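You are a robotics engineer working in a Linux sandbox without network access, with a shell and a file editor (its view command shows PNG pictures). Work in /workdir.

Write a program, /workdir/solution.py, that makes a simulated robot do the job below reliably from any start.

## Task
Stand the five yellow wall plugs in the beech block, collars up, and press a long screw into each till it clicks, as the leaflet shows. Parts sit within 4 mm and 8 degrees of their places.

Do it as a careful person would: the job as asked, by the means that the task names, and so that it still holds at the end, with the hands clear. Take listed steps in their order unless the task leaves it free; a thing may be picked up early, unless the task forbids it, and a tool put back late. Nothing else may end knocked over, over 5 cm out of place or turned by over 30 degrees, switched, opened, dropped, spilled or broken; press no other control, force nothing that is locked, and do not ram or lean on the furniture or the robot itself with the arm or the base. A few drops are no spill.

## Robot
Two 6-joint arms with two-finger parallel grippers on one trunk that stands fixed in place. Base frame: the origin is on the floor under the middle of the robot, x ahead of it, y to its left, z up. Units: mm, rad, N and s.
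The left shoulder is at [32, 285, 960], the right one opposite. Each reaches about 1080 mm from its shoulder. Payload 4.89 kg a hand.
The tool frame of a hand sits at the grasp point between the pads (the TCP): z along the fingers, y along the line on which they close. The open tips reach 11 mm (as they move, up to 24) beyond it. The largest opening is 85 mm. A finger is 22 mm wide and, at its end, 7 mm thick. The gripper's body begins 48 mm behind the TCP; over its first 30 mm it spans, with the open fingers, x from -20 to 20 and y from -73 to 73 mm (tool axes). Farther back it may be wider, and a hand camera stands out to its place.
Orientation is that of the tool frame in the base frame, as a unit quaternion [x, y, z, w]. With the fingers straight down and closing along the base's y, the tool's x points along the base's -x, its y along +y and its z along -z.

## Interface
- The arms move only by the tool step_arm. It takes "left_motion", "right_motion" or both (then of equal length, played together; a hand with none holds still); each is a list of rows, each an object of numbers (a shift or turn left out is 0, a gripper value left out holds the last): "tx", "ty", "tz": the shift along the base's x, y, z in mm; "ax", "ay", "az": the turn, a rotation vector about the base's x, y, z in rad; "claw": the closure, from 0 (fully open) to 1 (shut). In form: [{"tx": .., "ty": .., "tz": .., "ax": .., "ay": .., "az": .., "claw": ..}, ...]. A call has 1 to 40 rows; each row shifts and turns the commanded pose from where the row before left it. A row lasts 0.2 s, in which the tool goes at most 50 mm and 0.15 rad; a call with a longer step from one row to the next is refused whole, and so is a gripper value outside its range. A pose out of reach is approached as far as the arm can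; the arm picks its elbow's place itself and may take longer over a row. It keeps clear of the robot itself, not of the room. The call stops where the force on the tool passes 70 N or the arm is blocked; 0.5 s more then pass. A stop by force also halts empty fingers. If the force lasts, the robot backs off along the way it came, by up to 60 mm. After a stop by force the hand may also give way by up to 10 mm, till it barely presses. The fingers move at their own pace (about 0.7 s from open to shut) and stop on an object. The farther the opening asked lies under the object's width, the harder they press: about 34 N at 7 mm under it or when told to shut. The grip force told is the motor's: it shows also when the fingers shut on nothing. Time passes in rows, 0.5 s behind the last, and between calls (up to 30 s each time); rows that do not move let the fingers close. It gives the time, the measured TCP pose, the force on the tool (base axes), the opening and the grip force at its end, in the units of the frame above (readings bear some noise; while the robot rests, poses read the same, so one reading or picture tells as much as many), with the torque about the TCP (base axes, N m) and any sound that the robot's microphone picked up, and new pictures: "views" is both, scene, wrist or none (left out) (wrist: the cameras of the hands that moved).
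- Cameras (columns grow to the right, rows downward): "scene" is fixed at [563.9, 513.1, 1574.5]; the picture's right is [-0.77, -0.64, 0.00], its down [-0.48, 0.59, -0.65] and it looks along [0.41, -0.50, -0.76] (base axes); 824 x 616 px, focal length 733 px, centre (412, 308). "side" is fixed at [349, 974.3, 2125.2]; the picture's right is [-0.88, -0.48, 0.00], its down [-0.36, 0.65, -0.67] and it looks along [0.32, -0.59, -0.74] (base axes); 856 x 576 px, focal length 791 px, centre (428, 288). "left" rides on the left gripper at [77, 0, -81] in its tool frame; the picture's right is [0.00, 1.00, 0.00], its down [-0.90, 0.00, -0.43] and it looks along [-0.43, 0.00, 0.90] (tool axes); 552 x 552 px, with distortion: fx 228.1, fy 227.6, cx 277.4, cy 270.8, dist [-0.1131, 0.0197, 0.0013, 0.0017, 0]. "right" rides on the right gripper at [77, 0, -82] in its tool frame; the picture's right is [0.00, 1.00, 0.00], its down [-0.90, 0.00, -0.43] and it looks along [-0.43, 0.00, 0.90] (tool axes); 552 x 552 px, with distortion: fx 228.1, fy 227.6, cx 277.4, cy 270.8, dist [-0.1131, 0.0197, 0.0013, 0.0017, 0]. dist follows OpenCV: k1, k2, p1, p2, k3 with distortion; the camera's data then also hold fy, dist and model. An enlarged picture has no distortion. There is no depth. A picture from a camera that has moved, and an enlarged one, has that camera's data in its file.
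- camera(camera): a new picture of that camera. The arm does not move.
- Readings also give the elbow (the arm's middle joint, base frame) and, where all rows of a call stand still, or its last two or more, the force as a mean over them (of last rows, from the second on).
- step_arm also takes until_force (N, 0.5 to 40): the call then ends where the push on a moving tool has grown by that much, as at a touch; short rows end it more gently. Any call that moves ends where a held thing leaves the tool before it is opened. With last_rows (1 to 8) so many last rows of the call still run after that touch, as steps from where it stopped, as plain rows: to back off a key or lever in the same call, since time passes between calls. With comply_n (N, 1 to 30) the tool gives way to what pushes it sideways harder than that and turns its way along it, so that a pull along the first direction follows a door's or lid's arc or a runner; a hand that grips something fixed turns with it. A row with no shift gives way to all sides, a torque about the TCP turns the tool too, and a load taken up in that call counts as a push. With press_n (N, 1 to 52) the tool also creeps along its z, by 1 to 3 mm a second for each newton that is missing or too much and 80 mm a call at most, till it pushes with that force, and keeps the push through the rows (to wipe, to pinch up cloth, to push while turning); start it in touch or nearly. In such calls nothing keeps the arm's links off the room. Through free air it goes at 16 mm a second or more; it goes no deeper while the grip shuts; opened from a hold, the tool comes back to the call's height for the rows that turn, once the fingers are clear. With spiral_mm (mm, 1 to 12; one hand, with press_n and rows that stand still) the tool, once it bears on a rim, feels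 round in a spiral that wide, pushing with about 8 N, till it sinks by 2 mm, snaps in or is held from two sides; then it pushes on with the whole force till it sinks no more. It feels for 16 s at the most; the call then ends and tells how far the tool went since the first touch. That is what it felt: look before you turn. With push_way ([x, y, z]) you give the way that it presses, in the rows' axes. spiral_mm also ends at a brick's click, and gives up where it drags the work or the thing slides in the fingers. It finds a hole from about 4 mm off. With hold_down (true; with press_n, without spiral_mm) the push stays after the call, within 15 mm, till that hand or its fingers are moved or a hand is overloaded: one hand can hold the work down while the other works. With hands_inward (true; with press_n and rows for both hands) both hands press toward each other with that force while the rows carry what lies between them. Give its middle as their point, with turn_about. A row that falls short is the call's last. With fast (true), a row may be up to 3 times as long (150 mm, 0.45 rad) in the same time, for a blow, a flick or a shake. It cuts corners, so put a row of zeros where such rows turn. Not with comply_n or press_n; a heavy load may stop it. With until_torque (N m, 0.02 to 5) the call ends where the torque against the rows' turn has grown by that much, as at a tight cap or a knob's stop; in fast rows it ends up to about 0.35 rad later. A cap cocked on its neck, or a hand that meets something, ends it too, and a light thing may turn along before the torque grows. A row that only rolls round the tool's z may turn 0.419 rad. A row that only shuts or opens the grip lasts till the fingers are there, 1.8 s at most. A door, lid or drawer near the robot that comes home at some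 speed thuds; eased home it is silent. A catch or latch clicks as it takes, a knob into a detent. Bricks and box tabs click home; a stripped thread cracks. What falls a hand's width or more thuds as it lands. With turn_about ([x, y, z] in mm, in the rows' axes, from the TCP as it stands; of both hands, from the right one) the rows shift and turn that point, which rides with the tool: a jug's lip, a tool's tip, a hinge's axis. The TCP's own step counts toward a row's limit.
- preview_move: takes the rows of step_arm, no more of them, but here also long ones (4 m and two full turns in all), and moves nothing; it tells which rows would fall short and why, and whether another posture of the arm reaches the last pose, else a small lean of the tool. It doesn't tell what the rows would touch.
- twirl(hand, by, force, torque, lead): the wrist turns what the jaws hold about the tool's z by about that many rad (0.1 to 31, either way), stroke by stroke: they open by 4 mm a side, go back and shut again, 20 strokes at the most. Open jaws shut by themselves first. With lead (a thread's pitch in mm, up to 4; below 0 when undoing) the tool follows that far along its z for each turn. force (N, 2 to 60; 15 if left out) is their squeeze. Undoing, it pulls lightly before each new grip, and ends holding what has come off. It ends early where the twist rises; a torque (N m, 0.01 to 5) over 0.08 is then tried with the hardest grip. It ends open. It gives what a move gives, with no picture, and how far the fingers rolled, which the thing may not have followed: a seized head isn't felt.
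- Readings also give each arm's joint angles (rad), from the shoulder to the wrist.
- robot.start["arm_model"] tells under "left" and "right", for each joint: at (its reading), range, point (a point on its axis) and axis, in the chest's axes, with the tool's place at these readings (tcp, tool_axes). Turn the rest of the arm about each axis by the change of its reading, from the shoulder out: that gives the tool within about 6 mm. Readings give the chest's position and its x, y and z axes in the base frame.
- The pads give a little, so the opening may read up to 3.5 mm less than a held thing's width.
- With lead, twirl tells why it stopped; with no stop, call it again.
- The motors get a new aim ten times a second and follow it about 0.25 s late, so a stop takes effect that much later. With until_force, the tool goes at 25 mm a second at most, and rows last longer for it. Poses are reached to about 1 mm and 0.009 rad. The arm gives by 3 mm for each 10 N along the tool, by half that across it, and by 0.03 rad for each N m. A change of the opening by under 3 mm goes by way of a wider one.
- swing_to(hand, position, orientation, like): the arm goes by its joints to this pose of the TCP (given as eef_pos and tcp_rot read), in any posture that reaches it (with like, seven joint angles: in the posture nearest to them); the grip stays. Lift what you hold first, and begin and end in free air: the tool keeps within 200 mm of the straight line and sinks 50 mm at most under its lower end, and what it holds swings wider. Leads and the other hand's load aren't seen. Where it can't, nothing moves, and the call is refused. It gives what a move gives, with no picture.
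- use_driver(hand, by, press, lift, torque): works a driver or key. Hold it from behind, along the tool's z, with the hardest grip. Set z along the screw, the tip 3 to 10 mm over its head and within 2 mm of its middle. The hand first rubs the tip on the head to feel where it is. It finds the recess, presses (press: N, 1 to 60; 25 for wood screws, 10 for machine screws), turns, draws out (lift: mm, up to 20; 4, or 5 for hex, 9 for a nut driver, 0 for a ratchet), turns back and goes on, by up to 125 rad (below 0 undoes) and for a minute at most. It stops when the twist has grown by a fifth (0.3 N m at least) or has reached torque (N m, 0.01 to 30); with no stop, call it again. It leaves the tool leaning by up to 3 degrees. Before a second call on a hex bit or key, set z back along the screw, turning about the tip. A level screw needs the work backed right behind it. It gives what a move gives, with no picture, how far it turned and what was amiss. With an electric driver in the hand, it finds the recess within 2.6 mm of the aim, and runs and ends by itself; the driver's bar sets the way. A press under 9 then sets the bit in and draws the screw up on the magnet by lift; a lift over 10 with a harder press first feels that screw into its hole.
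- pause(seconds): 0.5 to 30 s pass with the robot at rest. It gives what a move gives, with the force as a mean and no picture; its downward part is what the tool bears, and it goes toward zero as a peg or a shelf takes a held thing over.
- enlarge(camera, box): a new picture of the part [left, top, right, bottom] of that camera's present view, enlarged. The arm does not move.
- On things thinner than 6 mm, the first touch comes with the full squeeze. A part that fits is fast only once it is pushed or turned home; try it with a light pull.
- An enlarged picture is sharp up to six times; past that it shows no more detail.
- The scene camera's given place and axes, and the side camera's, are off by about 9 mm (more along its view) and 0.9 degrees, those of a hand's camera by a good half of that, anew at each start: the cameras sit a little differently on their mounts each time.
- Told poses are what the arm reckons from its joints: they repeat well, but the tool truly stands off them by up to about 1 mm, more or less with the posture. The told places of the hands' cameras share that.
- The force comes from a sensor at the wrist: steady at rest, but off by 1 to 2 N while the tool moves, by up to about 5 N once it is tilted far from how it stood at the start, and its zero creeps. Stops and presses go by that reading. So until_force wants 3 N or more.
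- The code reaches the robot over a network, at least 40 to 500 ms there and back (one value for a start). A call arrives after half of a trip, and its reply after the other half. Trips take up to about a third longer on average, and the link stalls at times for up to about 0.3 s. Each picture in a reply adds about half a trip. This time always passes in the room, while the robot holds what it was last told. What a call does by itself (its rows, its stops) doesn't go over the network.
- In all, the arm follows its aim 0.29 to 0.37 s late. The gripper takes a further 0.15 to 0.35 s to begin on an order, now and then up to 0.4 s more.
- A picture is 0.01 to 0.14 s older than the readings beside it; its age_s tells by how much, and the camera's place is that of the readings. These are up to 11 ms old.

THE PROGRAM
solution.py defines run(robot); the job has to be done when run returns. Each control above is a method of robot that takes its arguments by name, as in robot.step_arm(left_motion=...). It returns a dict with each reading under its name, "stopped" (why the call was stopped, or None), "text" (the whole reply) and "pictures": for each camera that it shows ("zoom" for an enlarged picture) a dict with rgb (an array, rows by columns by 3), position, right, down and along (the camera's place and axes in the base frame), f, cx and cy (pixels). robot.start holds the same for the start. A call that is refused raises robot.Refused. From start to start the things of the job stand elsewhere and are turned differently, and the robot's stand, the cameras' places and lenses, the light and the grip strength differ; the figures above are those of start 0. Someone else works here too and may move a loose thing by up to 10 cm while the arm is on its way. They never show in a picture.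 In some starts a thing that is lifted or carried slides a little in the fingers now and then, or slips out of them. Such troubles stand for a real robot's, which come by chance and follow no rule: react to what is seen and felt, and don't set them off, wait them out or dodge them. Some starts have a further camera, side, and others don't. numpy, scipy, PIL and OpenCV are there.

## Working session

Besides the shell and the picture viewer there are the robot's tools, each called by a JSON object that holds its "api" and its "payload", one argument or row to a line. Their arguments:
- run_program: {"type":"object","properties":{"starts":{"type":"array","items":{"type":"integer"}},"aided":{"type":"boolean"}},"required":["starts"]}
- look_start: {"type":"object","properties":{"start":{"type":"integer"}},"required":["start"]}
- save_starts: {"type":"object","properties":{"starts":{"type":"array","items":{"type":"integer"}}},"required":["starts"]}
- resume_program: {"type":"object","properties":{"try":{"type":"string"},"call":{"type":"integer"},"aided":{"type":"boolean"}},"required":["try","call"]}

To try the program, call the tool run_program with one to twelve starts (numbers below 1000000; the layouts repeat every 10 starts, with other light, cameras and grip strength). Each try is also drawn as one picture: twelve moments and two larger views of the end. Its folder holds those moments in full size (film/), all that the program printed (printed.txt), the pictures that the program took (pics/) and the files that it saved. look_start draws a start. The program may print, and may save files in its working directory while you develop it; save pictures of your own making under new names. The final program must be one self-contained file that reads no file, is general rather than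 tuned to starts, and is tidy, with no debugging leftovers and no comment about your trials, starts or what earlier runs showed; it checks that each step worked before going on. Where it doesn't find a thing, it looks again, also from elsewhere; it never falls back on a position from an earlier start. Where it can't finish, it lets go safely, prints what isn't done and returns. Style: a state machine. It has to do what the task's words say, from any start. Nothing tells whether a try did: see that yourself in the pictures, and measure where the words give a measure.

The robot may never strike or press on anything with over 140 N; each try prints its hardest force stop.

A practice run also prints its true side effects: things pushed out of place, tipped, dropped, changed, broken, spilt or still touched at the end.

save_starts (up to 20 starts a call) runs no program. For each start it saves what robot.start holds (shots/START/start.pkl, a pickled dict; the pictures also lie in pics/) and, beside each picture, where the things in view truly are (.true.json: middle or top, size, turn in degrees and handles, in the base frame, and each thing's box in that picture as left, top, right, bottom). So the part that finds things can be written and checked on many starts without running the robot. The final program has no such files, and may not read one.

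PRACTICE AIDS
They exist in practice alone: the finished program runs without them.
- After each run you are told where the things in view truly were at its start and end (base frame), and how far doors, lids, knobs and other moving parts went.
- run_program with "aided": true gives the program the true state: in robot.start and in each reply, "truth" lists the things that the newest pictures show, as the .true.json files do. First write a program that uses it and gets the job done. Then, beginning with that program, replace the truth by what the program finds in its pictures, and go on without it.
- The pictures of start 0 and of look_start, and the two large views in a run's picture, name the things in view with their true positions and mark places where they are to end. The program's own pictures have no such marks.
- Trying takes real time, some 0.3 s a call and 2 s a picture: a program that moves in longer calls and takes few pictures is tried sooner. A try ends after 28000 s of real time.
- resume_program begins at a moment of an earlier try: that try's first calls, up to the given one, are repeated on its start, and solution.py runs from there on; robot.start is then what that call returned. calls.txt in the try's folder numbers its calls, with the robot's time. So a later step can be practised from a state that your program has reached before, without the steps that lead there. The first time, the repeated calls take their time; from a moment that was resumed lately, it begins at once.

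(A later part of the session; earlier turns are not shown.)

View /workdir/pics/a.png

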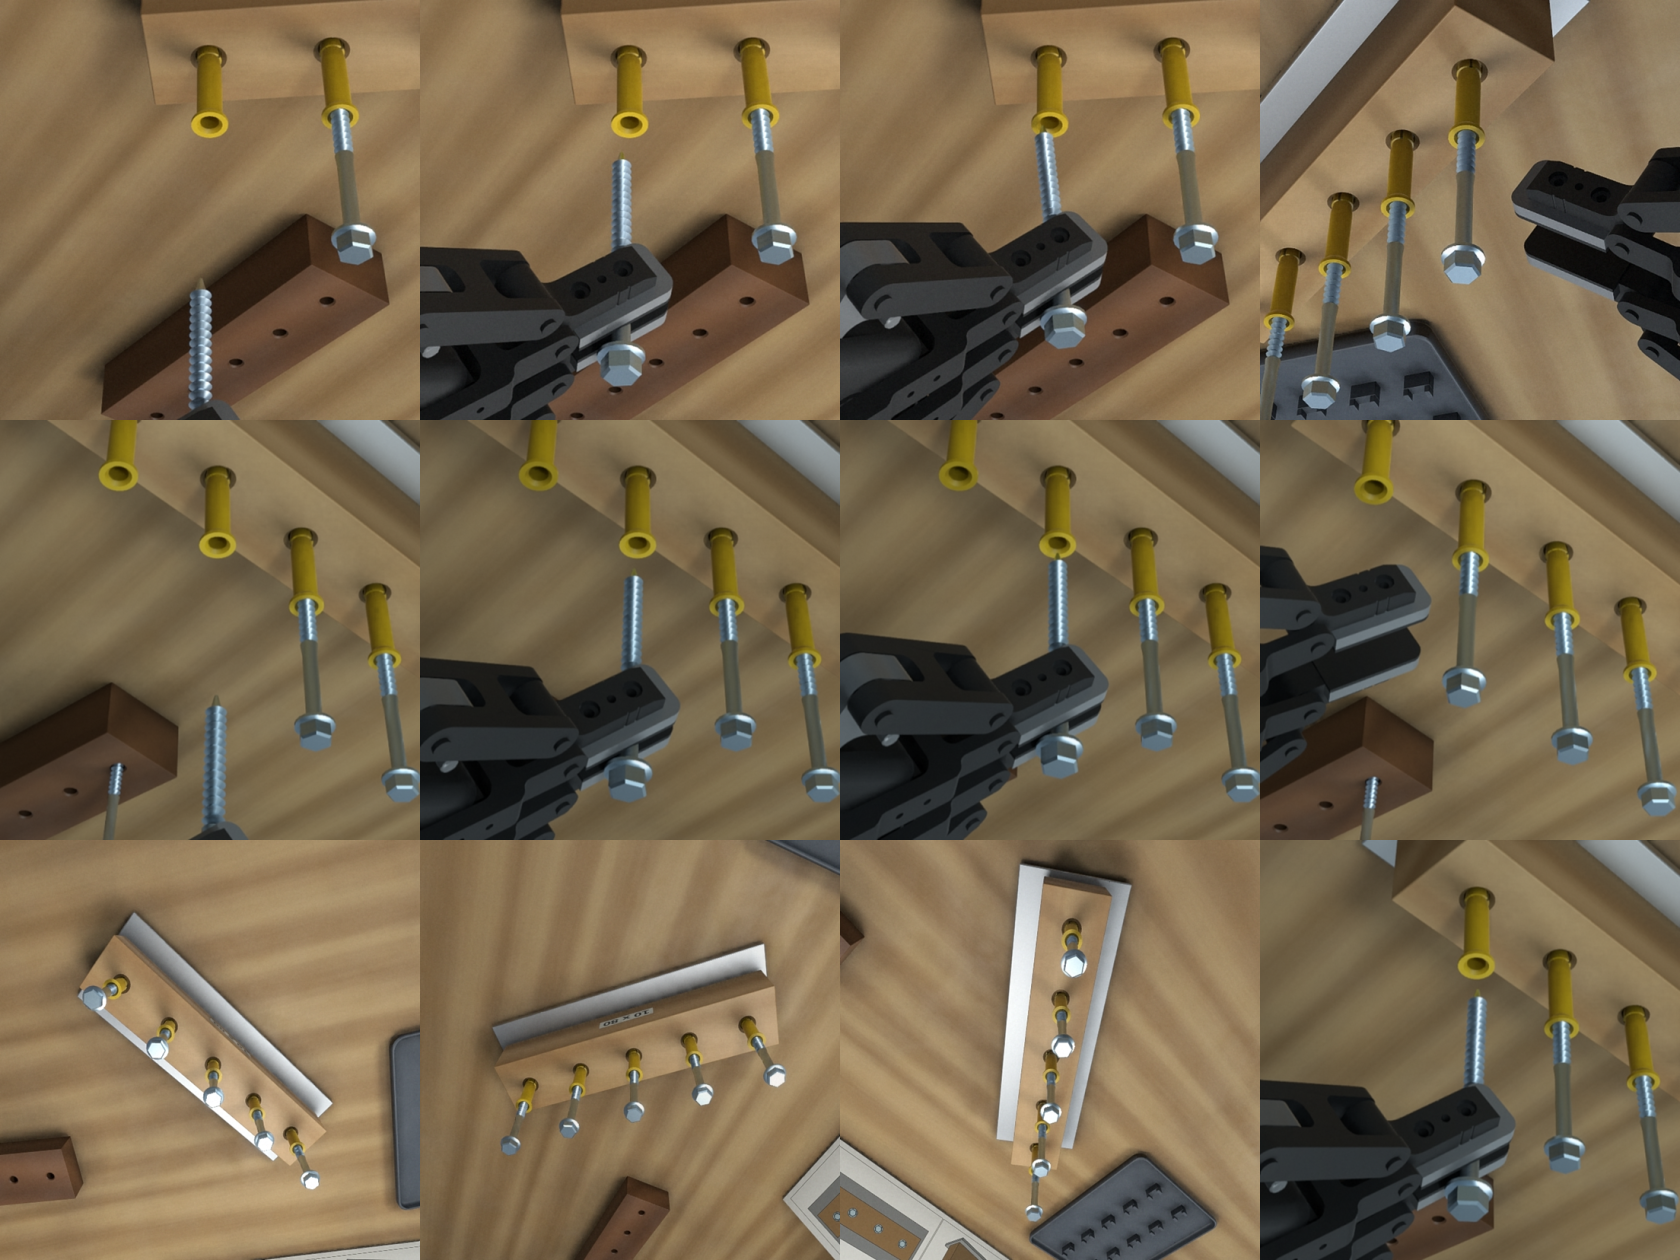

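```bash
cd /workdir && ls && wc -l src/*.py
```

```text
dev
pics
runs
shots
solution.py
src
start0
summ.py
  211 src/10_base.py
   55 src/20_view.py
  162 src/25_find.py
  185 src/27_parts.py
  176 src/30_hand.py
  175 src/35_bench.py
  445 src/40_job.py
 1409 total
```

```bash
cd /workdir && cat src/10_base.py src/20_view.py src/25_find.py
```

```text
"""Stand five wall plugs in the beech block and press a screw into each until it clicks."""
import itertools
from dataclasses import dataclass
from enum import Enum, auto

import cv2
import numpy as np
from scipy import ndimage
from scipy.optimize import least_squares
from scipy.spatial.transform import Rotation

UP = np.array([0.0, 0.0, 1.0])

# Sizes of the gripper, mm.
FINGER_TIP = 24.0
FULL_OPENING = 85.0
OPENING = 19.0

# Sizes of the things, mm; heights are over the table.
PLATE_TOP = 8.0
BLOCK_TOP = 58.0
HOLE_PITCH = 50.0
BORE_RADIUS = 5.4
CHAMFER = 2.1
COLLAR_TOP = 96.0
SEATED_HEAD = 160.0
TRAY_FLOOR = 4.0
SADDLE_AXIS = 19.0
STAND_TOP = 36.0
STAND_LENGTH = 200.0
STANDING_HEAD = 99.0

# The first look assumes a table of usual height; its true height is then measured.
SEARCH_LEVEL = 750.0
MOST_SETBACKS = 25


def unit(v):
    return np.asarray(v, float) / np.linalg.norm(v, axis=-1, keepdims=True)


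def across(v, axis):
    """The part of v that is square to a unit axis."""
    return v - axis * (v @ axis)


def heading(angle):
    return np.array([np.cos(angle), np.sin(angle), 0.0])


def turn(rotvec):
    return Rotation.from_rotvec(rotvec).as_matrix()


def rotvec(R):
    return Rotation.from_matrix(R).as_rotvec()


def signed_angle(a, b, axis):
    return np.arctan2(np.cross(a, b) @ axis, a @ b)


def nearest(points, target, within):
    """The point that is nearest to a target, or None if there is none within this distance."""
    close = [point for point in points if np.linalg.norm(point - target) < within]
    return min(close, key=lambda point: np.linalg.norm(point - target), default=None)


def frame(z, x):
    """The rotation with this z axis whose x axis lies nearest to x."""
    z = unit(z)
    x = unit(across(np.asarray(x, float), z))
    return np.c_[x, np.cross(z, x), z]


@dataclass
class Pose:
    p: np.ndarray
    R: np.ndarray

    def shifted(self, by):
        return Pose(self.p + by, self.R)

    def backed(self, distance):
        return self.shifted(-distance * self.R[:, 2])

    def to_world(self, points):
        return np.asarray(points) @ self.R.T + self.p

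    def to_local(self, points):
        return (np.asarray(points) - self.p) @ self.R

    def times(self, other):
        return Pose(self.to_world(other.p), self.R @ other.R)


ORIGIN = Pose(np.zeros(3), np.eye(3))


class Kinematics:
    """Forward and inverse kinematics of one arm, in the posture that it starts in."""

    def __init__(self, model, chest):
        joints = [i for i, (low, high) in enumerate(model["range"]) if high > low]
        self.q0 = np.array(model["at"])[joints]
        self.limits = np.array(model["range"])[joints]
        self.points = P = np.array(model["point"])[joints] + chest
        self.axes = A = np.array([unit(model["axis"][i]) for i in joints])
        tool = np.array(model["tool_axes"])
        self.home = Pose(np.array(model["tcp"]) + chest, frame(tool[2], tool[0]))
        wrist = P[4] + A[4] * ((P[5] - P[4]) @ A[4])
        self.tool_length = np.linalg.norm(self.home.p - wrist)
        self.wrist_length = np.linalg.norm(wrist - P[4])
        self.side_offset = (wrist - P[0]) @ A[1]
        self.upper = np.linalg.norm(across(P[2] - P[1], A[1]))
        self.fore = np.linalg.norm(across(P[3] - P[2], A[1]))
        z = self.home.R[:, 2]
        self.signs = np.sign([A[0] @ UP, 1, A[2] @ A[1], A[3] @ A[1], A[4] @ np.cross(z, A[1]), A[5] @ z])
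        self.zero = self._angles(self.home)

    def _angles(self, pose):
        z = pose.R[:, 2]
        wrist = pose.p - self.tool_length * z - self.points[0]
        radius = np.hypot(wrist[0], wrist[1])
        if radius <= abs(self.side_offset):
            return None
        pan = np.arctan2(wrist[1], wrist[0]) - np.arcsin(self.side_offset / radius)
        ahead, side = heading(pan), heading(pan + np.pi / 2)
        link = unit(np.cross(z, side))
        end = wrist - self.wrist_length * link
        x, h = end @ ahead, end[2]
        c = (x * x + h * h - self.upper ** 2 - self.fore ** 2) / (2 * self.upper * self.fore)
        if abs(c) > 1:
            return None
        elbow = np.arccos(c)
        lift = -np.arctan2(h, x) - np.arctan2(self.fore * np.sin(elbow), self.upper + self.fore * c)
        pitch = -np.arctan2(link[2], link @ ahead) - lift - elbow
        return np.array([pan, lift, elbow, pitch, signed_angle(side, z, link), signed_angle(link, -pose.R[:, 0], z)])

    def inverse(self, pose):
        angles = self._angles(pose)
        if angles is None:
            return None
        middle = self.limits.mean(axis=1)
        return middle + (self.q0 + self.signs * (angles - self.zero) - middle + np.pi) % (2 * np.pi) - np.pi

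    def forward(self, q):
        """The tool's pose and a point on each joint."""
        R, t, joints = np.eye(3), np.zeros(3), []
        for point, step in zip(self.points, turn(self.axes * (q - self.q0)[:, None])):
            joints.append(R @ point + t)
            t = t + R @ (point - step @ point)
            R = R @ step
        return Pose(R @ self.home.p + t, R @ self.home.R), np.array(joints)

    def comfortable(self, pose):
        """The joint angles for a pose, or None near a limit, full stretch or the wrist's singularity."""
        q = self.inverse(pose)
        if q is None or np.min(q - self.limits[:, 0]) < 0.12 or np.min(self.limits[:, 1] - q) < 0.12:
            return None
        return q if q[2] > 0.26 and np.sin(q[4]) > 0.35 else None


def finger_spheres(opening):
    """Spheres (x, y, z, radius) round the two fingertips, in the tool frame."""
    return np.array([(x, side * (opening / 2 + 6.5), z, 6.5)
                     for side in (-1, 1) for x in (-5, 5) for z in (17.5, 8, -2, -11)])


def body_spheres(opening):
    """Spheres round the linkage, the gripper's body, the wrist and the camera, in the tool frame."""
    half = opening / 2
    linkage = [(x, side * y, z, r) for side in (-1, 1) for x in (-8, 8) for y, z, r in (
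        (half + 8, -22, 11), (min(half + 24, 62), -28, 10), (min(half + 34, 62), -46, 12),
        (min(half + 46, 62), -68, 12), (14, -45, 12))]
    body = [(0, -20, -70, 23), (0, 20, -70, 23), (0, 0, -105, 42), (0, 0, -145, 42), (0, 0, -185, 44),
            (0, 0, -242, 60), (86, 0, -97, 21), (58, 0, -108, 10), (-47, 0, -97, 30)]
    return np.array(linkage + body, float)


@dataclass
class Box:
    """An obstacle."""
    pose: Pose
    half: np.ndarray

    @staticmethod
    def upright(middle, yaw, length, width, bottom, top):
        centre = np.array([middle[0], middle[1], (bottom + top) / 2])
        return Box(Pose(centre, frame(UP, heading(yaw))), np.array([length, width, top - bottom]) / 2)

    def gap(self, spheres):
        outside = np.abs(self.pose.to_local(spheres[:, :3])) - self.half
        distance = np.linalg.norm(np.maximum(outside, 0), axis=1) + np.minimum(outside.max(axis=1), 0)
        return np.min(distance - spheres[:, 3])

    def rise(self, spheres, margin):
        """How far spheres must be lifted to pass over the box."""
        local = self.pose.to_local(spheres[:, :3])
        beside = np.linalg.norm(np.maximum(np.abs(local[:, :2]) - self.half[:2], 0), axis=1)
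        overlap = (spheres[:, 3] + margin) ** 2 - beside ** 2
        return np.max((overlap > 0) * (self.half[2] + np.sqrt(np.abs(overlap)) - local[:, 2]), initial=0)


def placed(pose, spheres):
    return np.c_[pose.to_world(spheres[:, :3]), spheres[:, 3]]


def gap_between(spheres, others):
    distance = np.linalg.norm(spheres[:, None, :3] - others[:, :3], axis=-1)
    return np.min(distance - spheres[:, 3:] - others[:, 3])


class View:
    """A picture with its camera's pose (columns of R: right, down, along)."""

    def __init__(self, picture, correction):
        self.rgb = picture["rgb"]
        self.focal = np.array([picture["f"], picture.get("fy", picture["f"])])
        self.centre = np.array([picture["cx"], picture["cy"]])
        self.lens = np.asarray(picture["dist"], float) if "dist" in picture else None
        self.size = np.array(self.rgb.shape[1::-1])
        self.told = Pose(np.asarray(picture["position"], float), frame(picture["along"], picture["right"]))
        self.pose = self.told.times(correction)

    def project(self, points):
        local = self.pose.to_local(points)
        xy = local[..., :2] / np.maximum(local[..., 2:], 1e-3)
        if self.lens is not None:
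            k1, k2, p1, p2 = self.lens[:4]
            xy = np.clip(xy, -2.5, 2.5)
            x, y = xy[..., 0], xy[..., 1]
            r2 = x * x + y * y
            gain = 1 + k1 * r2 + k2 * r2 * r2
            xy = np.stack([x * gain + 2 * p1 * x * y + p2 * (r2 + 2 * x * x),
                           y * gain + p1 * (r2 + 2 * y * y) + 2 * p2 * x * y], axis=-1)
        return xy * self.focal + self.centre

    def sample(self, image, points):
        """The image's values at a two-dimensional array of points, and which of them are in view."""
        pixels = (self.project(points) - 0.5).astype(np.float32)
        inside = np.all((pixels >= 0) & (pixels <= self.size - 1), axis=-1)
        return cv2.remap(image, pixels, None, cv2.INTER_LINEAR, borderMode=cv2.BORDER_REPLICATE), inside

    def at_height(self, point, z):
        """Where the ray through a point meets the level z."""
        ray = point - self.pose.p
        return self.pose.p + ray * (z - self.pose.p[2]) / ray[2]


class Plan:
    """A view resampled onto a level plane, as if seen from straight above."""

    def __init__(self, view, middle, radius, step, image=None):
        self.step = step
        count = int(radius / step)
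        self.corner = middle - step * np.array([count, count, 0])
        rows, cols = np.mgrid[:2 * count + 1, :2 * count + 1]
        image = view.rgb.astype(np.float32) if image is None else image
        pixel = np.linalg.norm(middle - view.pose.p) / view.focal[0]
        if step > 1.2 * pixel:
            image = cv2.GaussianBlur(image, (0, 0), 0.4 * step / pixel)
        self.image, self.inside = view.sample(image, self.point(rows, cols))

    def point(self, row, col):
        return self.corner + self.step * np.stack([row, col, np.zeros_like(row)], axis=-1)


def brightness(rgb):
    return np.log(rgb.mean(axis=-1) + 4)


def yellowness(rgb):
    """About 0.55 on a plug, in light or shade, and under 0.2 on everything round it."""
    r, g, b = np.moveaxis(rgb, -1, 0)
    return np.minimum(2 * g - r - b, r - b) / (g + 15)


def coolness(rgb):
    """About -0.2 on wood and about zero or more on steel."""
    r, _, b = np.moveaxis(rgb, -1, 0)
    return (b - r) / (b + r + 20)


def ring_mean(image, step, inner, outer, sectors=1):
    """For each pixel, the image's mean over the sectors of a ring round it."""
    count = int(outer / step) + 1
    rows, cols = np.mgrid[-count:count + 1, -count:count + 1] * step
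    radius = np.hypot(rows, cols)
    ring = np.clip((outer - radius) / step + 0.5, 0, 1) * np.clip((radius - inner) / step + 0.5 + (inner == 0), 0, 1)
    sector = (np.arctan2(rows, cols) / (2 * np.pi) % 1 * sectors).astype(int)
    kernels = [(ring * (sector == k)).astype(np.float32) for k in range(sectors)]
    means = [cv2.filter2D(image, -1, k / k.sum(), borderType=cv2.BORDER_REPLICATE) for k in kernels]
    return means[0] if sectors == 1 else np.array(means)


def peaks(plan, score, least, apart):
    """The points where a score over a plan has its local maxima, best first."""
    score = np.where(ndimage.minimum_filter(plan.inside, int(12 / plan.step)), score, -np.inf)
    found = (score == ndimage.maximum_filter(score, int(2 * apart / plan.step) + 1)) & (score > least)
    result = []
    for row, col in np.argwhere(found):
        patch = score[max(row - 1, 0):row + 2, max(col - 1, 0):col + 2]
        nudge = np.zeros(2)
        if patch.shape == (3, 3) and np.all(np.isfinite(patch)):
            low, high = np.array([patch[0, 1], patch[1, 0]]), np.array([patch[2, 1], patch[1, 2]])
            nudge = (high - low) / (2 * (2 * patch[1, 1] - low - high) + 1e-9)
        result.append((score[row, col], plan.point(row + nudge[0], col + nudge[1])))
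    return [point for _, point in sorted(result, key=lambda item: -item[0])]


def sight_run(view, point):
    """How far the line of sight to a point runs along the level for each mm that it sinks."""
    ray = point - view.pose.p
    return across(ray, UP) / -ray[2]


def centre_hole(view, guess):
    """The middle of a hole's rim, from the dark part of its bore that shows; None if there is none."""
    plan = Plan(view, guess, 12, 0.2)
    grey = cv2.GaussianBlur(plan.image.mean(axis=-1), (0, 0), 1.0)
    offsets = plan.point(*np.indices(grey.shape)) - guess
    radius = np.linalg.norm(offsets, axis=-1)
    dark, wood = np.percentile(grey[radius < 3], 70), np.median(grey[(radius > 9) & (radius < 12)])
    labels, _ = ndimage.label(grey < dark + 0.33 * (wood - dark))
    core = np.bincount(labels[radius < 3], minlength=2)
    blob = ndimage.binary_fill_holes(labels == 1 + np.argmax(core[1:]))
    bore = np.linalg.norm(offsets + CHAMFER * sight_run(view, guess), axis=-1) < BORE_RADIUS
    expected = bore & (radius < BORE_RADIUS + CHAMFER)
    if dark > 0.7 * wood or not 0.55 < blob.sum() / max(expected.sum(), 1) < 1.6 or not plan.inside[blob].all():
        return None
    return guess + offsets[blob].mean(axis=0) - offsets[expected].mean(axis=0)


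def find_holes(view, middle, radius):
    """Empty holes at the level of middle."""
    plan = Plan(view, middle, radius, 1.0)
    light = brightness(plan.image)
    score = ring_mean(light, 1.0, 8, 11, 6).min(axis=0) - ring_mean(light, 1.0, 0, 3.5)
    wooden = ring_mean(coolness(plan.image), 1.0, 8, 11) < -0.04
    wooden &= ring_mean(yellowness(plan.image), 1.0, 0, 6) < 0.22
    holes = [centre_hole(view, point) for point in peaks(plan, score * wooden, 0.3, 10)[:20]]
    return [hole for hole in holes if hole is not None]


def bare_spots(view, middle, radius, step=5.0):
    """Points at the level of middle with a hand's length of plain table round them."""
    plan = Plan(view, middle, radius, step)
    cool, light = coolness(plan.image), brightness(plan.image)
    bare = plan.inside & (np.abs(cool - np.median(cool)) < 0.07) & (np.abs(light - np.median(light)) < 0.45)
    room = step * ndimage.distance_transform_edt(np.pad(bare, 1))[1:-1, 1:-1]
    return [plan.point(6 * row, 6 * col) for row, col in np.argwhere(room[::6, ::6] > 75)]


def best_row(points, least, slack):
    """The five evenly spaced places that the most points fit, with the points by place; or None."""
    best = None
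    for a, b in itertools.combinations(points, 2):
        for apart in range(1, 5):
            step = (b - a) / apart
            if abs(np.linalg.norm(step) / HOLE_PITCH - 1) > slack:
                continue
            for first in range(5 - apart):
                places = a + step * (np.arange(5) - first)[:, None]
                gaps = np.linalg.norm(places[:, None] - np.array(points), axis=-1)
                matched = {k: points[gaps[k].argmin()] for k in range(5) if gaps[k].min() < 3.5}
                score = len(matched) - 0.05 * np.sum(gaps.min(axis=1)[list(matched)])
                if len(matched) >= least and (best is None or score > best[0]):
                    best = score, matched
    if best is None:
        return None
    step, first = np.polyfit(list(best[1]), list(best[1].values()), 1)
    return first + step * np.arange(5)[:, None], best[1]


@dataclass
class Block:
    """The beech block: the middle of its top and the direction of its row of holes."""
    middle: np.ndarray
    yaw: float

    @property
    def holes(self):
        return self.middle + HOLE_PITCH * np.arange(-2, 3)[:, None] * heading(self.yaw)

    @property
    def table(self):
        return self.middle[2] - BLOCK_TOP

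    def place_of(self, point):
        return int(np.argmin(np.linalg.norm(self.holes - point, axis=1)))

    @staticmethod
    def through(holes, last):
        """The block with this row of holes, numbered as when it was last seen."""
        along = holes[-1] - holes[0]
        if last and along @ heading(last.yaw) < 0:
            along = -along
        return Block(holes.mean(axis=0), np.arctan2(along[1], along[0]))


def fit_mount(sightings, block, top=None):
    """Fits a hand camera's mounting error and the block to views of the holes.

    Each sighting is a view with the points that it showed, by place; top is the block's height, if
    known. Gives the correction, the block and how far the worst view disagrees, in mm."""
    rays = [(view.told, list(seen), view.pose.to_local(np.array(list(seen.values())))) for view, seen in sightings]

    def unpack(x):
        return Pose(x[:3], turn(x[3:6] / 100)), Block(block.middle + x[6:9], block.yaw + x[9] / 100)

    def misfits(x):
        correction, fitted = unpack(x)
        result = []
        for told, numbers, ray in rays:
            local = told.times(correction).to_local(fitted.holes[numbers])
            result.append(local[:, :2] - ray[:, :2] * local[:, 2:] / ray[:, 2:])
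        return result

    def residuals(x):
        terms = [x[:3] / 6, x[3:6] / 0.8, [0 if top is None else (block.middle[2] + x[8] - top) / 0.2]]
        for misfit in misfits(x):
            common = misfit.mean(axis=0)
            terms += [common / 0.4, (misfit - common).ravel() / 0.15]
        return np.concatenate(terms)

    x = least_squares(residuals, np.zeros(10), loss="soft_l1", f_scale=2.0).x
    return *unpack(x), max(np.linalg.norm(misfit, axis=1).mean() for misfit in misfits(x))
```

```bash
cd /workdir && cat src/27_parts.py src/30_hand.py
```

```text
def find_collars(view, middle, radius, step=0.6):
    """Open collars at the level of middle: a lit yellow ring round a darker mouth."""
    plan = Plan(view, middle, radius, step)
    glow = np.clip(yellowness(plan.image), 0, 1) * plan.image[..., 1]
    ring = ring_mean(glow, step, 5.2, 6.6, 8)
    around = np.median(ring_mean(glow, step, 7.6, 9.5, 8), axis=0)
    mouth = ring_mean(glow, step, 0, 4.5)
    score = (ring.min(axis=0) + ring.mean(axis=0) - around - mouth) / (2 * ring.mean(axis=0) + 60)
    return peaks(plan, score, 0.27, 8)


def find_heads(views, middle, radius, step=0.7):
    """Screw heads with their tops at the level of middle: an even disc of steel, in two views if there are several."""
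    scores = []
    for view in views:
        plan = Plan(view, middle - 2 * UP, radius, step)
        cool = coolness(plan.image)
        steel = np.log(plan.image[..., 2] + 10) + np.clip(cool, -0.3, 0.05)
        core = ring_mean(steel, step, 0, 4.8)
        mottle = np.sqrt(np.maximum(ring_mean(steel ** 2, step, 0, 4.8) - core ** 2, 0))
        around = np.sort(ring_mean(steel, step, 8, 12, 8), axis=0)[5:7].mean(axis=0)
        grey = np.abs(ring_mean(cool, step, 0, 4.8) - 0.07) < 0.15
        scores.append((core - around - mottle) * grey * plan.inside)
    agreed = np.sort([ndimage.maximum_filter(score, 5) for score in scores], axis=0)[-2:].min(axis=0) > 0.33
    return [head + 2 * UP for head in peaks(plan, agreed * np.maximum(scores, 0).mean(axis=0), 0.2, 10)]


@dataclass(frozen=True)
class Kind:
    """A kind of part, with its sizes in mm."""
    name: str
    grip: float  # from the tip to where the fingers hold it
    hover: float  # how high the tip is brought over the mouth that takes it
    sink: float  # how deep the tip is taken into that mouth
    profile: tuple  # the radius by the distance from the tip

    @property
    def length(self):
        return self.profile[-1][0]

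    def radius(self, stations):
        return np.interp(stations, *np.transpose(self.profile))


PLUG = Kind("plug", 39, 54, 26, ((0, 3.3), (5, 4.8), (75.5, 5), (78.5, 7), (80, 7)))
SCREW = Kind("screw", 57, 70, 29,
             ((0, 0.5), (6, 2.9), (46, 2.9), (48, 3.4), (84.5, 3.4), (85, 7.5), (87, 7.5), (88, 5.4), (93, 5.4)))


@dataclass
class Rod:
    """A plug or screw somewhere; its axis points to its tip."""
    kind: Kind
    tip: np.ndarray
    axis: np.ndarray

    def at(self, station):
        return self.tip - np.multiply.outer(station, self.axis)

    @property
    def middle(self):
        return self.at(self.kind.length / 2)

    @property
    def upright(self):
        return self.axis[2] < -0.9

    def spheres(self):
        stations = np.linspace(0, self.kind.length, 9)
        return np.c_[self.at(stations), np.maximum(self.kind.radius(stations), 5)]

    def carried(self, before, after):
        """The rod after the pose that it rides with has changed."""
        return Rod(self.kind, after.to_world(before.to_local(self.tip)), after.R @ before.R.T @ self.axis)


def outline_contrast(kind, tips, axes, view, evidence, stations, margin):
    """For each of many rods, how much more evidence lies just inside its outline than just outside."""
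    def drop(edge, outward, reach):
        return (view.sample(evidence, edge - outward * np.minimum(margin, reach))[0]
                - view.sample(evidence, edge + outward * margin)[0])

    side = unit(np.cross(axes, tips - view.pose.p))[:, None]
    line = tips[:, None] - stations[:, None] * axes[:, None]
    radius = kind.radius(stations)[:, None]
    flanks = np.mean([drop(line + sign * radius * side, sign * side, radius) for sign in (-1, 1)], axis=(0, 2))
    ends = []
    for station, sign in ((0, 1), (kind.length, -1)):
        if np.min(np.abs(stations - station)) < 3:
            end, radius = tips - station * axes, kind.radius(station)
            sight = unit(end - view.pose.p)
            facing = np.sum(axes * sight, axis=1, keepdims=True)
            outward = sign * unit(axes - facing * sight)
            edge = (end + outward * radius * np.abs(facing))[:, None] + side * radius * np.array([[-0.4], [0], [0.4]])
            ends.append(drop(edge, outward[:, None], margin).mean(axis=1))
    return 0.8 * flanks + 0.2 * np.mean(ends, axis=0)


def fit_rod(rod, sights, shifts, turns, reach, stations=None):
    """Moves a rod along and about the given directions till its outline fits the evidence best.

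    Each sight is a view with an image that is 1 where the rod shows and 0 elsewhere. Gives the rod
    and its median contrast."""
    if stations is None:
        stations = np.arange(1, rod.kind.length, 1.5)
    pivot, lever = stations.mean(), np.ptp(stations) / 2
    freedom = len(shifts) + len(turns)
    count = 6 if freedom <= 3 else 2
    for size in (reach / count, 1.0, 1.0, 0.5, 0.5, 0.25, 0.12):
        moves = size * np.array(list(itertools.product(range(-count, count + 1), repeat=freedom)))
        axes = turn(moves[:, len(shifts):] @ np.array(turns) / (2 * lever)) @ rod.axis
        tips = rod.at(pivot) + moves[:, :len(shifts)] @ np.array(shifts) + pivot * axes
        margin, scores = max(1.0, size), []
        for view, evidence in sights:
            blur = 0.6 * margin * view.focal[0] / np.linalg.norm(rod.middle - view.pose.p)
            smooth = cv2.GaussianBlur(evidence, (0, 0), blur)
            scores.append(outline_contrast(rod.kind, tips, axes, view, smooth, stations, margin))
        best = np.argmax(np.mean(scores, axis=0))
        rod, count = Rod(rod.kind, tips[best], axes[best]), 2 if freedom <= 3 else 1
    return rod, np.median(scores, axis=0)[best]


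def evidence_of(kind, view):
    """An image that is 1 where the picture has the look of this kind of part."""
    rgb = view.rgb.astype(np.float32)
    if kind is PLUG:
        hue = np.clip((yellowness(rgb) - 0.15) / 0.15, 0, 1)
        glow = np.maximum(yellowness(rgb), 0) * (rgb[..., 1] + 15)
        return hue * np.minimum(glow / (0.8 * ndimage.maximum_filter(glow, 7) + 1), 1)
    return np.clip((coolness(rgb) + 0.15) / 0.15, 0, 1)


def evidence_of_arrival(kind, before, after):
    """An image that is 1 where a part has come into an otherwise unchanged picture."""
    if kind is PLUG:
        return evidence_of(kind, after) * (1 - evidence_of(kind, before))
    old, new = (cv2.GaussianBlur(np.log(view.rgb.astype(np.float32) + 10), (0, 0), 1.0) for view in (before, after))
    change = new - old - np.median(new - old, axis=(0, 1))
    shade = change.mean(axis=-1)
    tint = np.linalg.norm(change - shade[..., None], axis=-1)
    return np.clip(np.abs(shade) / 0.8 + tint / 0.25, 0, 1)


def either_way(rod, sights, shifts, turns, reach):
    """Like fit_rod, but also decides which end is the tip."""
    flipped = Rod(rod.kind, rod.at(rod.kind.length), -rod.axis)
    return max((fit_rod(guess, sights, shifts, turns, reach) for guess in (rod, flipped)), key=lambda fit: fit[1])


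def bars(kind, view, evidence, middle, radius, step=1.5):
    """Rough rods at the level of middle where the evidence forms a bar of the right size."""
    plan = Plan(view, middle, radius, step, evidence)
    count = int(kind.length / 2 / step) + 8
    rows, cols = np.mgrid[-count:count + 1, -count:count + 1] * step
    angles, scores = np.arange(36) * np.pi / 36, []
    for angle in angles:
        outside = np.maximum(np.abs(rows * np.cos(angle) + cols * np.sin(angle)) - kind.length / 2,
                             np.abs(cols * np.cos(angle) - rows * np.sin(angle)) - kind.radius(kind.grip))
        inner, outer = outside < 0, (outside > 2) & (outside < 8)
        scores.append(cv2.filter2D(plan.image, -1, (inner / inner.sum() - outer / outer.sum()).astype(np.float32)))
    best_angle = angles[np.argmax(scores, axis=0)]
    for point in peaks(plan, np.max(scores, axis=0), 0.25, 8)[:10]:
        axis = heading(best_angle[tuple(np.rint((point - plan.corner)[:2] / step).astype(int))])
        yield Rod(kind, point + axis * kind.length / 2, axis)


def find_lying(kind, views, middle, radius):
    """Parts that lie on the table, whose level is that of middle, or on something low."""
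    sights = [(view, evidence_of(kind, view)) for view in views]
    stations = np.arange(1, kind.length, 3.0)
    found = []
    for bar in bars(kind, *sights[0], middle + 12 * UP, radius):
        middles = np.array([views[0].at_height(bar.middle, middle[2] + z) for z in np.arange(4, 70, 2.0)])
        tips, axes = middles + bar.axis * kind.length / 2, np.tile(bar.axis, (len(middles), 1))
        tip = tips[np.argmax(sum(outline_contrast(kind, tips, axes, *sight, stations, 2.5) for sight in sights))]
        rod, contrast = either_way(Rod(kind, tip, bar.axis), sights, np.eye(3), [UP, np.cross(UP, bar.axis)], 5)
        if abs(rod.axis[2]) < 0.13:
            level = unit(across(rod.axis, UP))
            rod, contrast = fit_rod(Rod(kind, rod.middle + level * kind.length / 2, level), sights, np.eye(3), [UP], 2)
        print('  lying', rod.middle, np.round(rod.axis * 10), '%.2f' % contrast)  # DEV
        if contrast > 0.42 and all(np.linalg.norm(rod.middle - other.middle) > 6 for other in found):
            found.append(rod)
    return found


class Trouble(Exception):
    """A move that should have been free was stopped."""


class Hand:
    """One arm with its gripper and camera."""

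    def __init__(self, robot, name):
        self.robot, self.name = robot, name
        self.reading = robot.start
        self.arm = Kinematics(robot.start["arm_model"][name], np.array(robot.start["chest position"]))
        self.correction = ORIGIN
        self.wide = View(robot.start["pictures"][name], self.correction)
        self.told_mount = Pose(self.pose.to_local(self.wide.told.p), self.pose.R.T @ self.wide.told.R)
        self.held = None
        self.clicked = False

    @property
    def pose(self):
        return Pose(np.array(self.reading[self.name + "_eef_pos"], float),
                    Rotation.from_quat(self.reading[self.name + "_tcp_rot"]).as_matrix())

    @property
    def force(self):
        return np.array(self.reading[self.name + "_wrist_force"], float)

    @property
    def opening(self):
        return self.reading[self.name + "_grip_width"]

    @property
    def mount(self):
        return self.told_mount.times(self.correction)

    @property
    def load(self):
        """The held part in the base frame; self.held has it in the tool frame."""
        return self.held.carried(ORIGIN, self.pose)

    def step(self, rows, **options):
        """Plays rows; tells whether they all ran."""
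        for first in range(0, len(rows), 40):
            self.reading = self.robot.step_arm(**{self.name + "_motion": rows[first:first + 40]}, **options)
            self.clicked |= any(word in str(self.reading.get("heard")) for word in ("snap", "click"))
            if self.held and (self.opening < 3 or "left the tool" in str(self.reading["stopped"])):
                raise Trouble(f"the {self.held.kind.name} left the fingers")
            if "blocked" in str(self.reading["stopped"]):
                raise Trouble(f"the {self.name} arm was blocked")
            if self.reading["stopped"]:
                return False
        return True

    def follow(self, poses, opening=None, **options):
        rows, last = [], self.pose
        for pose in poses:
            shift, spin = pose.p - last.p, rotvec(pose.R @ last.R.T)
            parts = int(max(np.linalg.norm(shift) / 36, np.linalg.norm(spin) / 0.14)) + 1
            row = dict(zip(("tx", "ty", "tz", "ax", "ay", "az"), (np.r_[shift, spin] / parts).tolist()))
            if opening is not None:
                row["claw"] = float(1 - opening / FULL_OPENING)
            rows += [dict(row) for _ in range(parts)]
            last = pose
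        return self.step(rows, **options)

    def line(self, *goals, pace=20.0, **options):
        """Goes straight from goal to goal, pace mm a row; tells whether it got there."""
        poses, start = [], self.pose
        for goal in goals:
            shift, spin = goal.p - start.p, rotvec(goal.R @ start.R.T)
            count = int(max(np.linalg.norm(shift), 250 * np.linalg.norm(spin)) / pace) + 1
            poses += [Pose(start.p + shift * t, turn(spin * t) @ start.R) for t in np.arange(1, count + 1) / count]
            start = goal
        return self.follow(poses, **options)

    def set_opening(self, opening):
        self.step([{"claw": float(1 - opening / FULL_OPENING)}])

    def spheres(self, pose, opening):
        """Spheres round the fingers, the hand, the wrist and the forearm."""
        hand = placed(pose, np.vstack([finger_spheres(opening), body_spheres(opening)]))
        q = self.arm.inverse(pose)
        if q is None:
            return hand
        joints = self.arm.forward(q)[1]
        forearm = np.c_[np.linspace(joints[3], joints[2], 6), np.full(6, 55)]
        return np.vstack([hand, np.c_[joints[3:5], [76, 66]], forearm])

    def clearance(self, poses, opening, obstacles):
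        """The least gap from the arm to the obstacles at some poses; far below zero if one is out of reach."""
        if any(self.arm.comfortable(pose) is None for pose in poses):
            return -1e3
        spheres = np.vstack([self.spheres(pose, opening) for pose in poses])
        return min(box.gap(spheres) for box in obstacles)

    def route(self, goal, obstacles, opening):
        """Poses that swing the joints to a goal, lifted as far as it takes to pass over the obstacles."""
        start = self.pose
        q0, q1 = self.arm.inverse(start), self.arm.inverse(goal)
        if q0 is None or q1 is None:
            return [start.shifted(60 * UP), goal]
        coarse = [self.arm.forward(q)[0] for q in np.linspace(q0, q1, 9)]
        length = sum(max(np.linalg.norm(b.p - a.p), 300 * np.linalg.norm(rotvec(b.R @ a.R.T)))
                     for a, b in zip(coarse, coarse[1:]))
        poses, heights = [], []
        for t in np.linspace(0, 1, int(length / (20 if self.held else 30)) + 3):
            t -= 0.4 * np.sin(2 * np.pi * t) / (2 * np.pi)
            pose = self.arm.forward(q0 + (q1 - q0) * t)[0]
            pose = pose.shifted((1 - t) * (start.p - coarse[0].p) + t * (goal.p - coarse[-1].p))
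            spheres = self.spheres(pose, opening)
            if self.held:
                spheres = np.vstack([spheres, placed(pose, self.held.spheres())])
            poses.append(pose)
            heights.append(max(box.rise(spheres, 16) for box in obstacles))
        heights = ndimage.maximum_filter1d(heights, 3) + [pose.p[2] for pose in poses]
        heights = np.minimum(np.maximum.accumulate(heights), np.maximum.accumulate(heights[::-1])[::-1])
        return [pose.shifted(UP * (z - pose.p[2])) for pose, z in zip(poses, heights)] + [goal]

    def look(self, middle, radius):
        """An enlarged picture that just holds a ball round a point."""
        self.wide.pose = self.pose.times(self.mount)
        sight = frame(middle - self.wide.pose.p, self.wide.pose.R[:, 0])
        pixels = np.clip(self.wide.project(middle + radius * np.r_[sight.T[:2], -sight.T[:2]]), 0, self.wide.size)
        low, high = pixels.min(axis=0), pixels.max(axis=0)
        half = np.clip(np.max(high - low) / 2, self.wide.size.min() / 12, self.wide.size.min() / 2)
        centre = np.clip((low + high) / 2, half, self.wide.size - half)
        box = [int(v) for v in np.r_[centre - half, centre + half]]
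        return View(self.robot.enlarge(camera=self.name, box=box)["pictures"]["zoom"], self.correction)

    def bearing(self, point):
        """The direction in which the arm points when it works at a point."""
        offset = point - self.arm.points[0]
        return np.arctan2(offset[1], offset[0]) - np.arcsin(self.arm.side_offset / np.hypot(*offset[:2]))

    def viewpoint(self, target, distance, azimuth, lean, aside):
        """The tool pose from which the camera sees a target at this angle aside from its axis.

        The line of sight leans from straight down toward the azimuth; the fingers lie beyond it."""
        ahead = heading(azimuth)
        sight = np.sin(lean) * ahead - np.cos(lean) * UP
        down = np.cos(lean + aside) * ahead + np.sin(lean + aside) * UP
        along = np.sin(lean + aside) * ahead - np.cos(lean + aside) * UP
        R = np.c_[np.cross(down, along), down, along] @ self.mount.R.T
        return Pose(target - distance * sight - R @ self.mount.p, R)

    def vantage(self, target, distance, swing, lean):
        """A viewpoint within reach, swung about this far from the arm's bearing and leaning about so much."""
        for ease in np.arange(0, 0.8, 0.05):
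            pose = self.viewpoint(target, distance, self.bearing(target) + swing * (1 - ease), lean + ease, 0.25)
            if self.arm.comfortable(pose) is not None:
                break
        return pose


# The corners of a finger's end, in the tool frame, without their place along y.
FINGER_CORNERS = np.array([(-11, 0, FINGER_TIP - 4), (-7, 0, FINGER_TIP), (7, 0, FINGER_TIP), (11, 0, FINGER_TIP - 4)])


def hold(kind, slant, depth):
    """A part in the tool frame: at this angle to the fingers, which reach depth beyond its axis.

    With a positive slant its tip is on the camera's side."""
    axis = np.array([np.sin(slant), 0, np.cos(slant)])
    return Rod(kind, FINGER_TIP * UP - depth * unit(across(UP, axis)) + kind.grip * axis, axis)


def holding(held, tip, axis, approach):
    """The tool pose that puts a held part at a tip and axis, with the fingers coming along the approach."""
    R = frame(axis, approach) @ frame(held.axis, UP).T
    return Pose(tip - R @ held.tip, R)


def free_length(held):
    """How far a held part's tip stands out beyond the fingers."""
    return np.min((held.tip - FINGER_CORNERS) @ held.axis)
```

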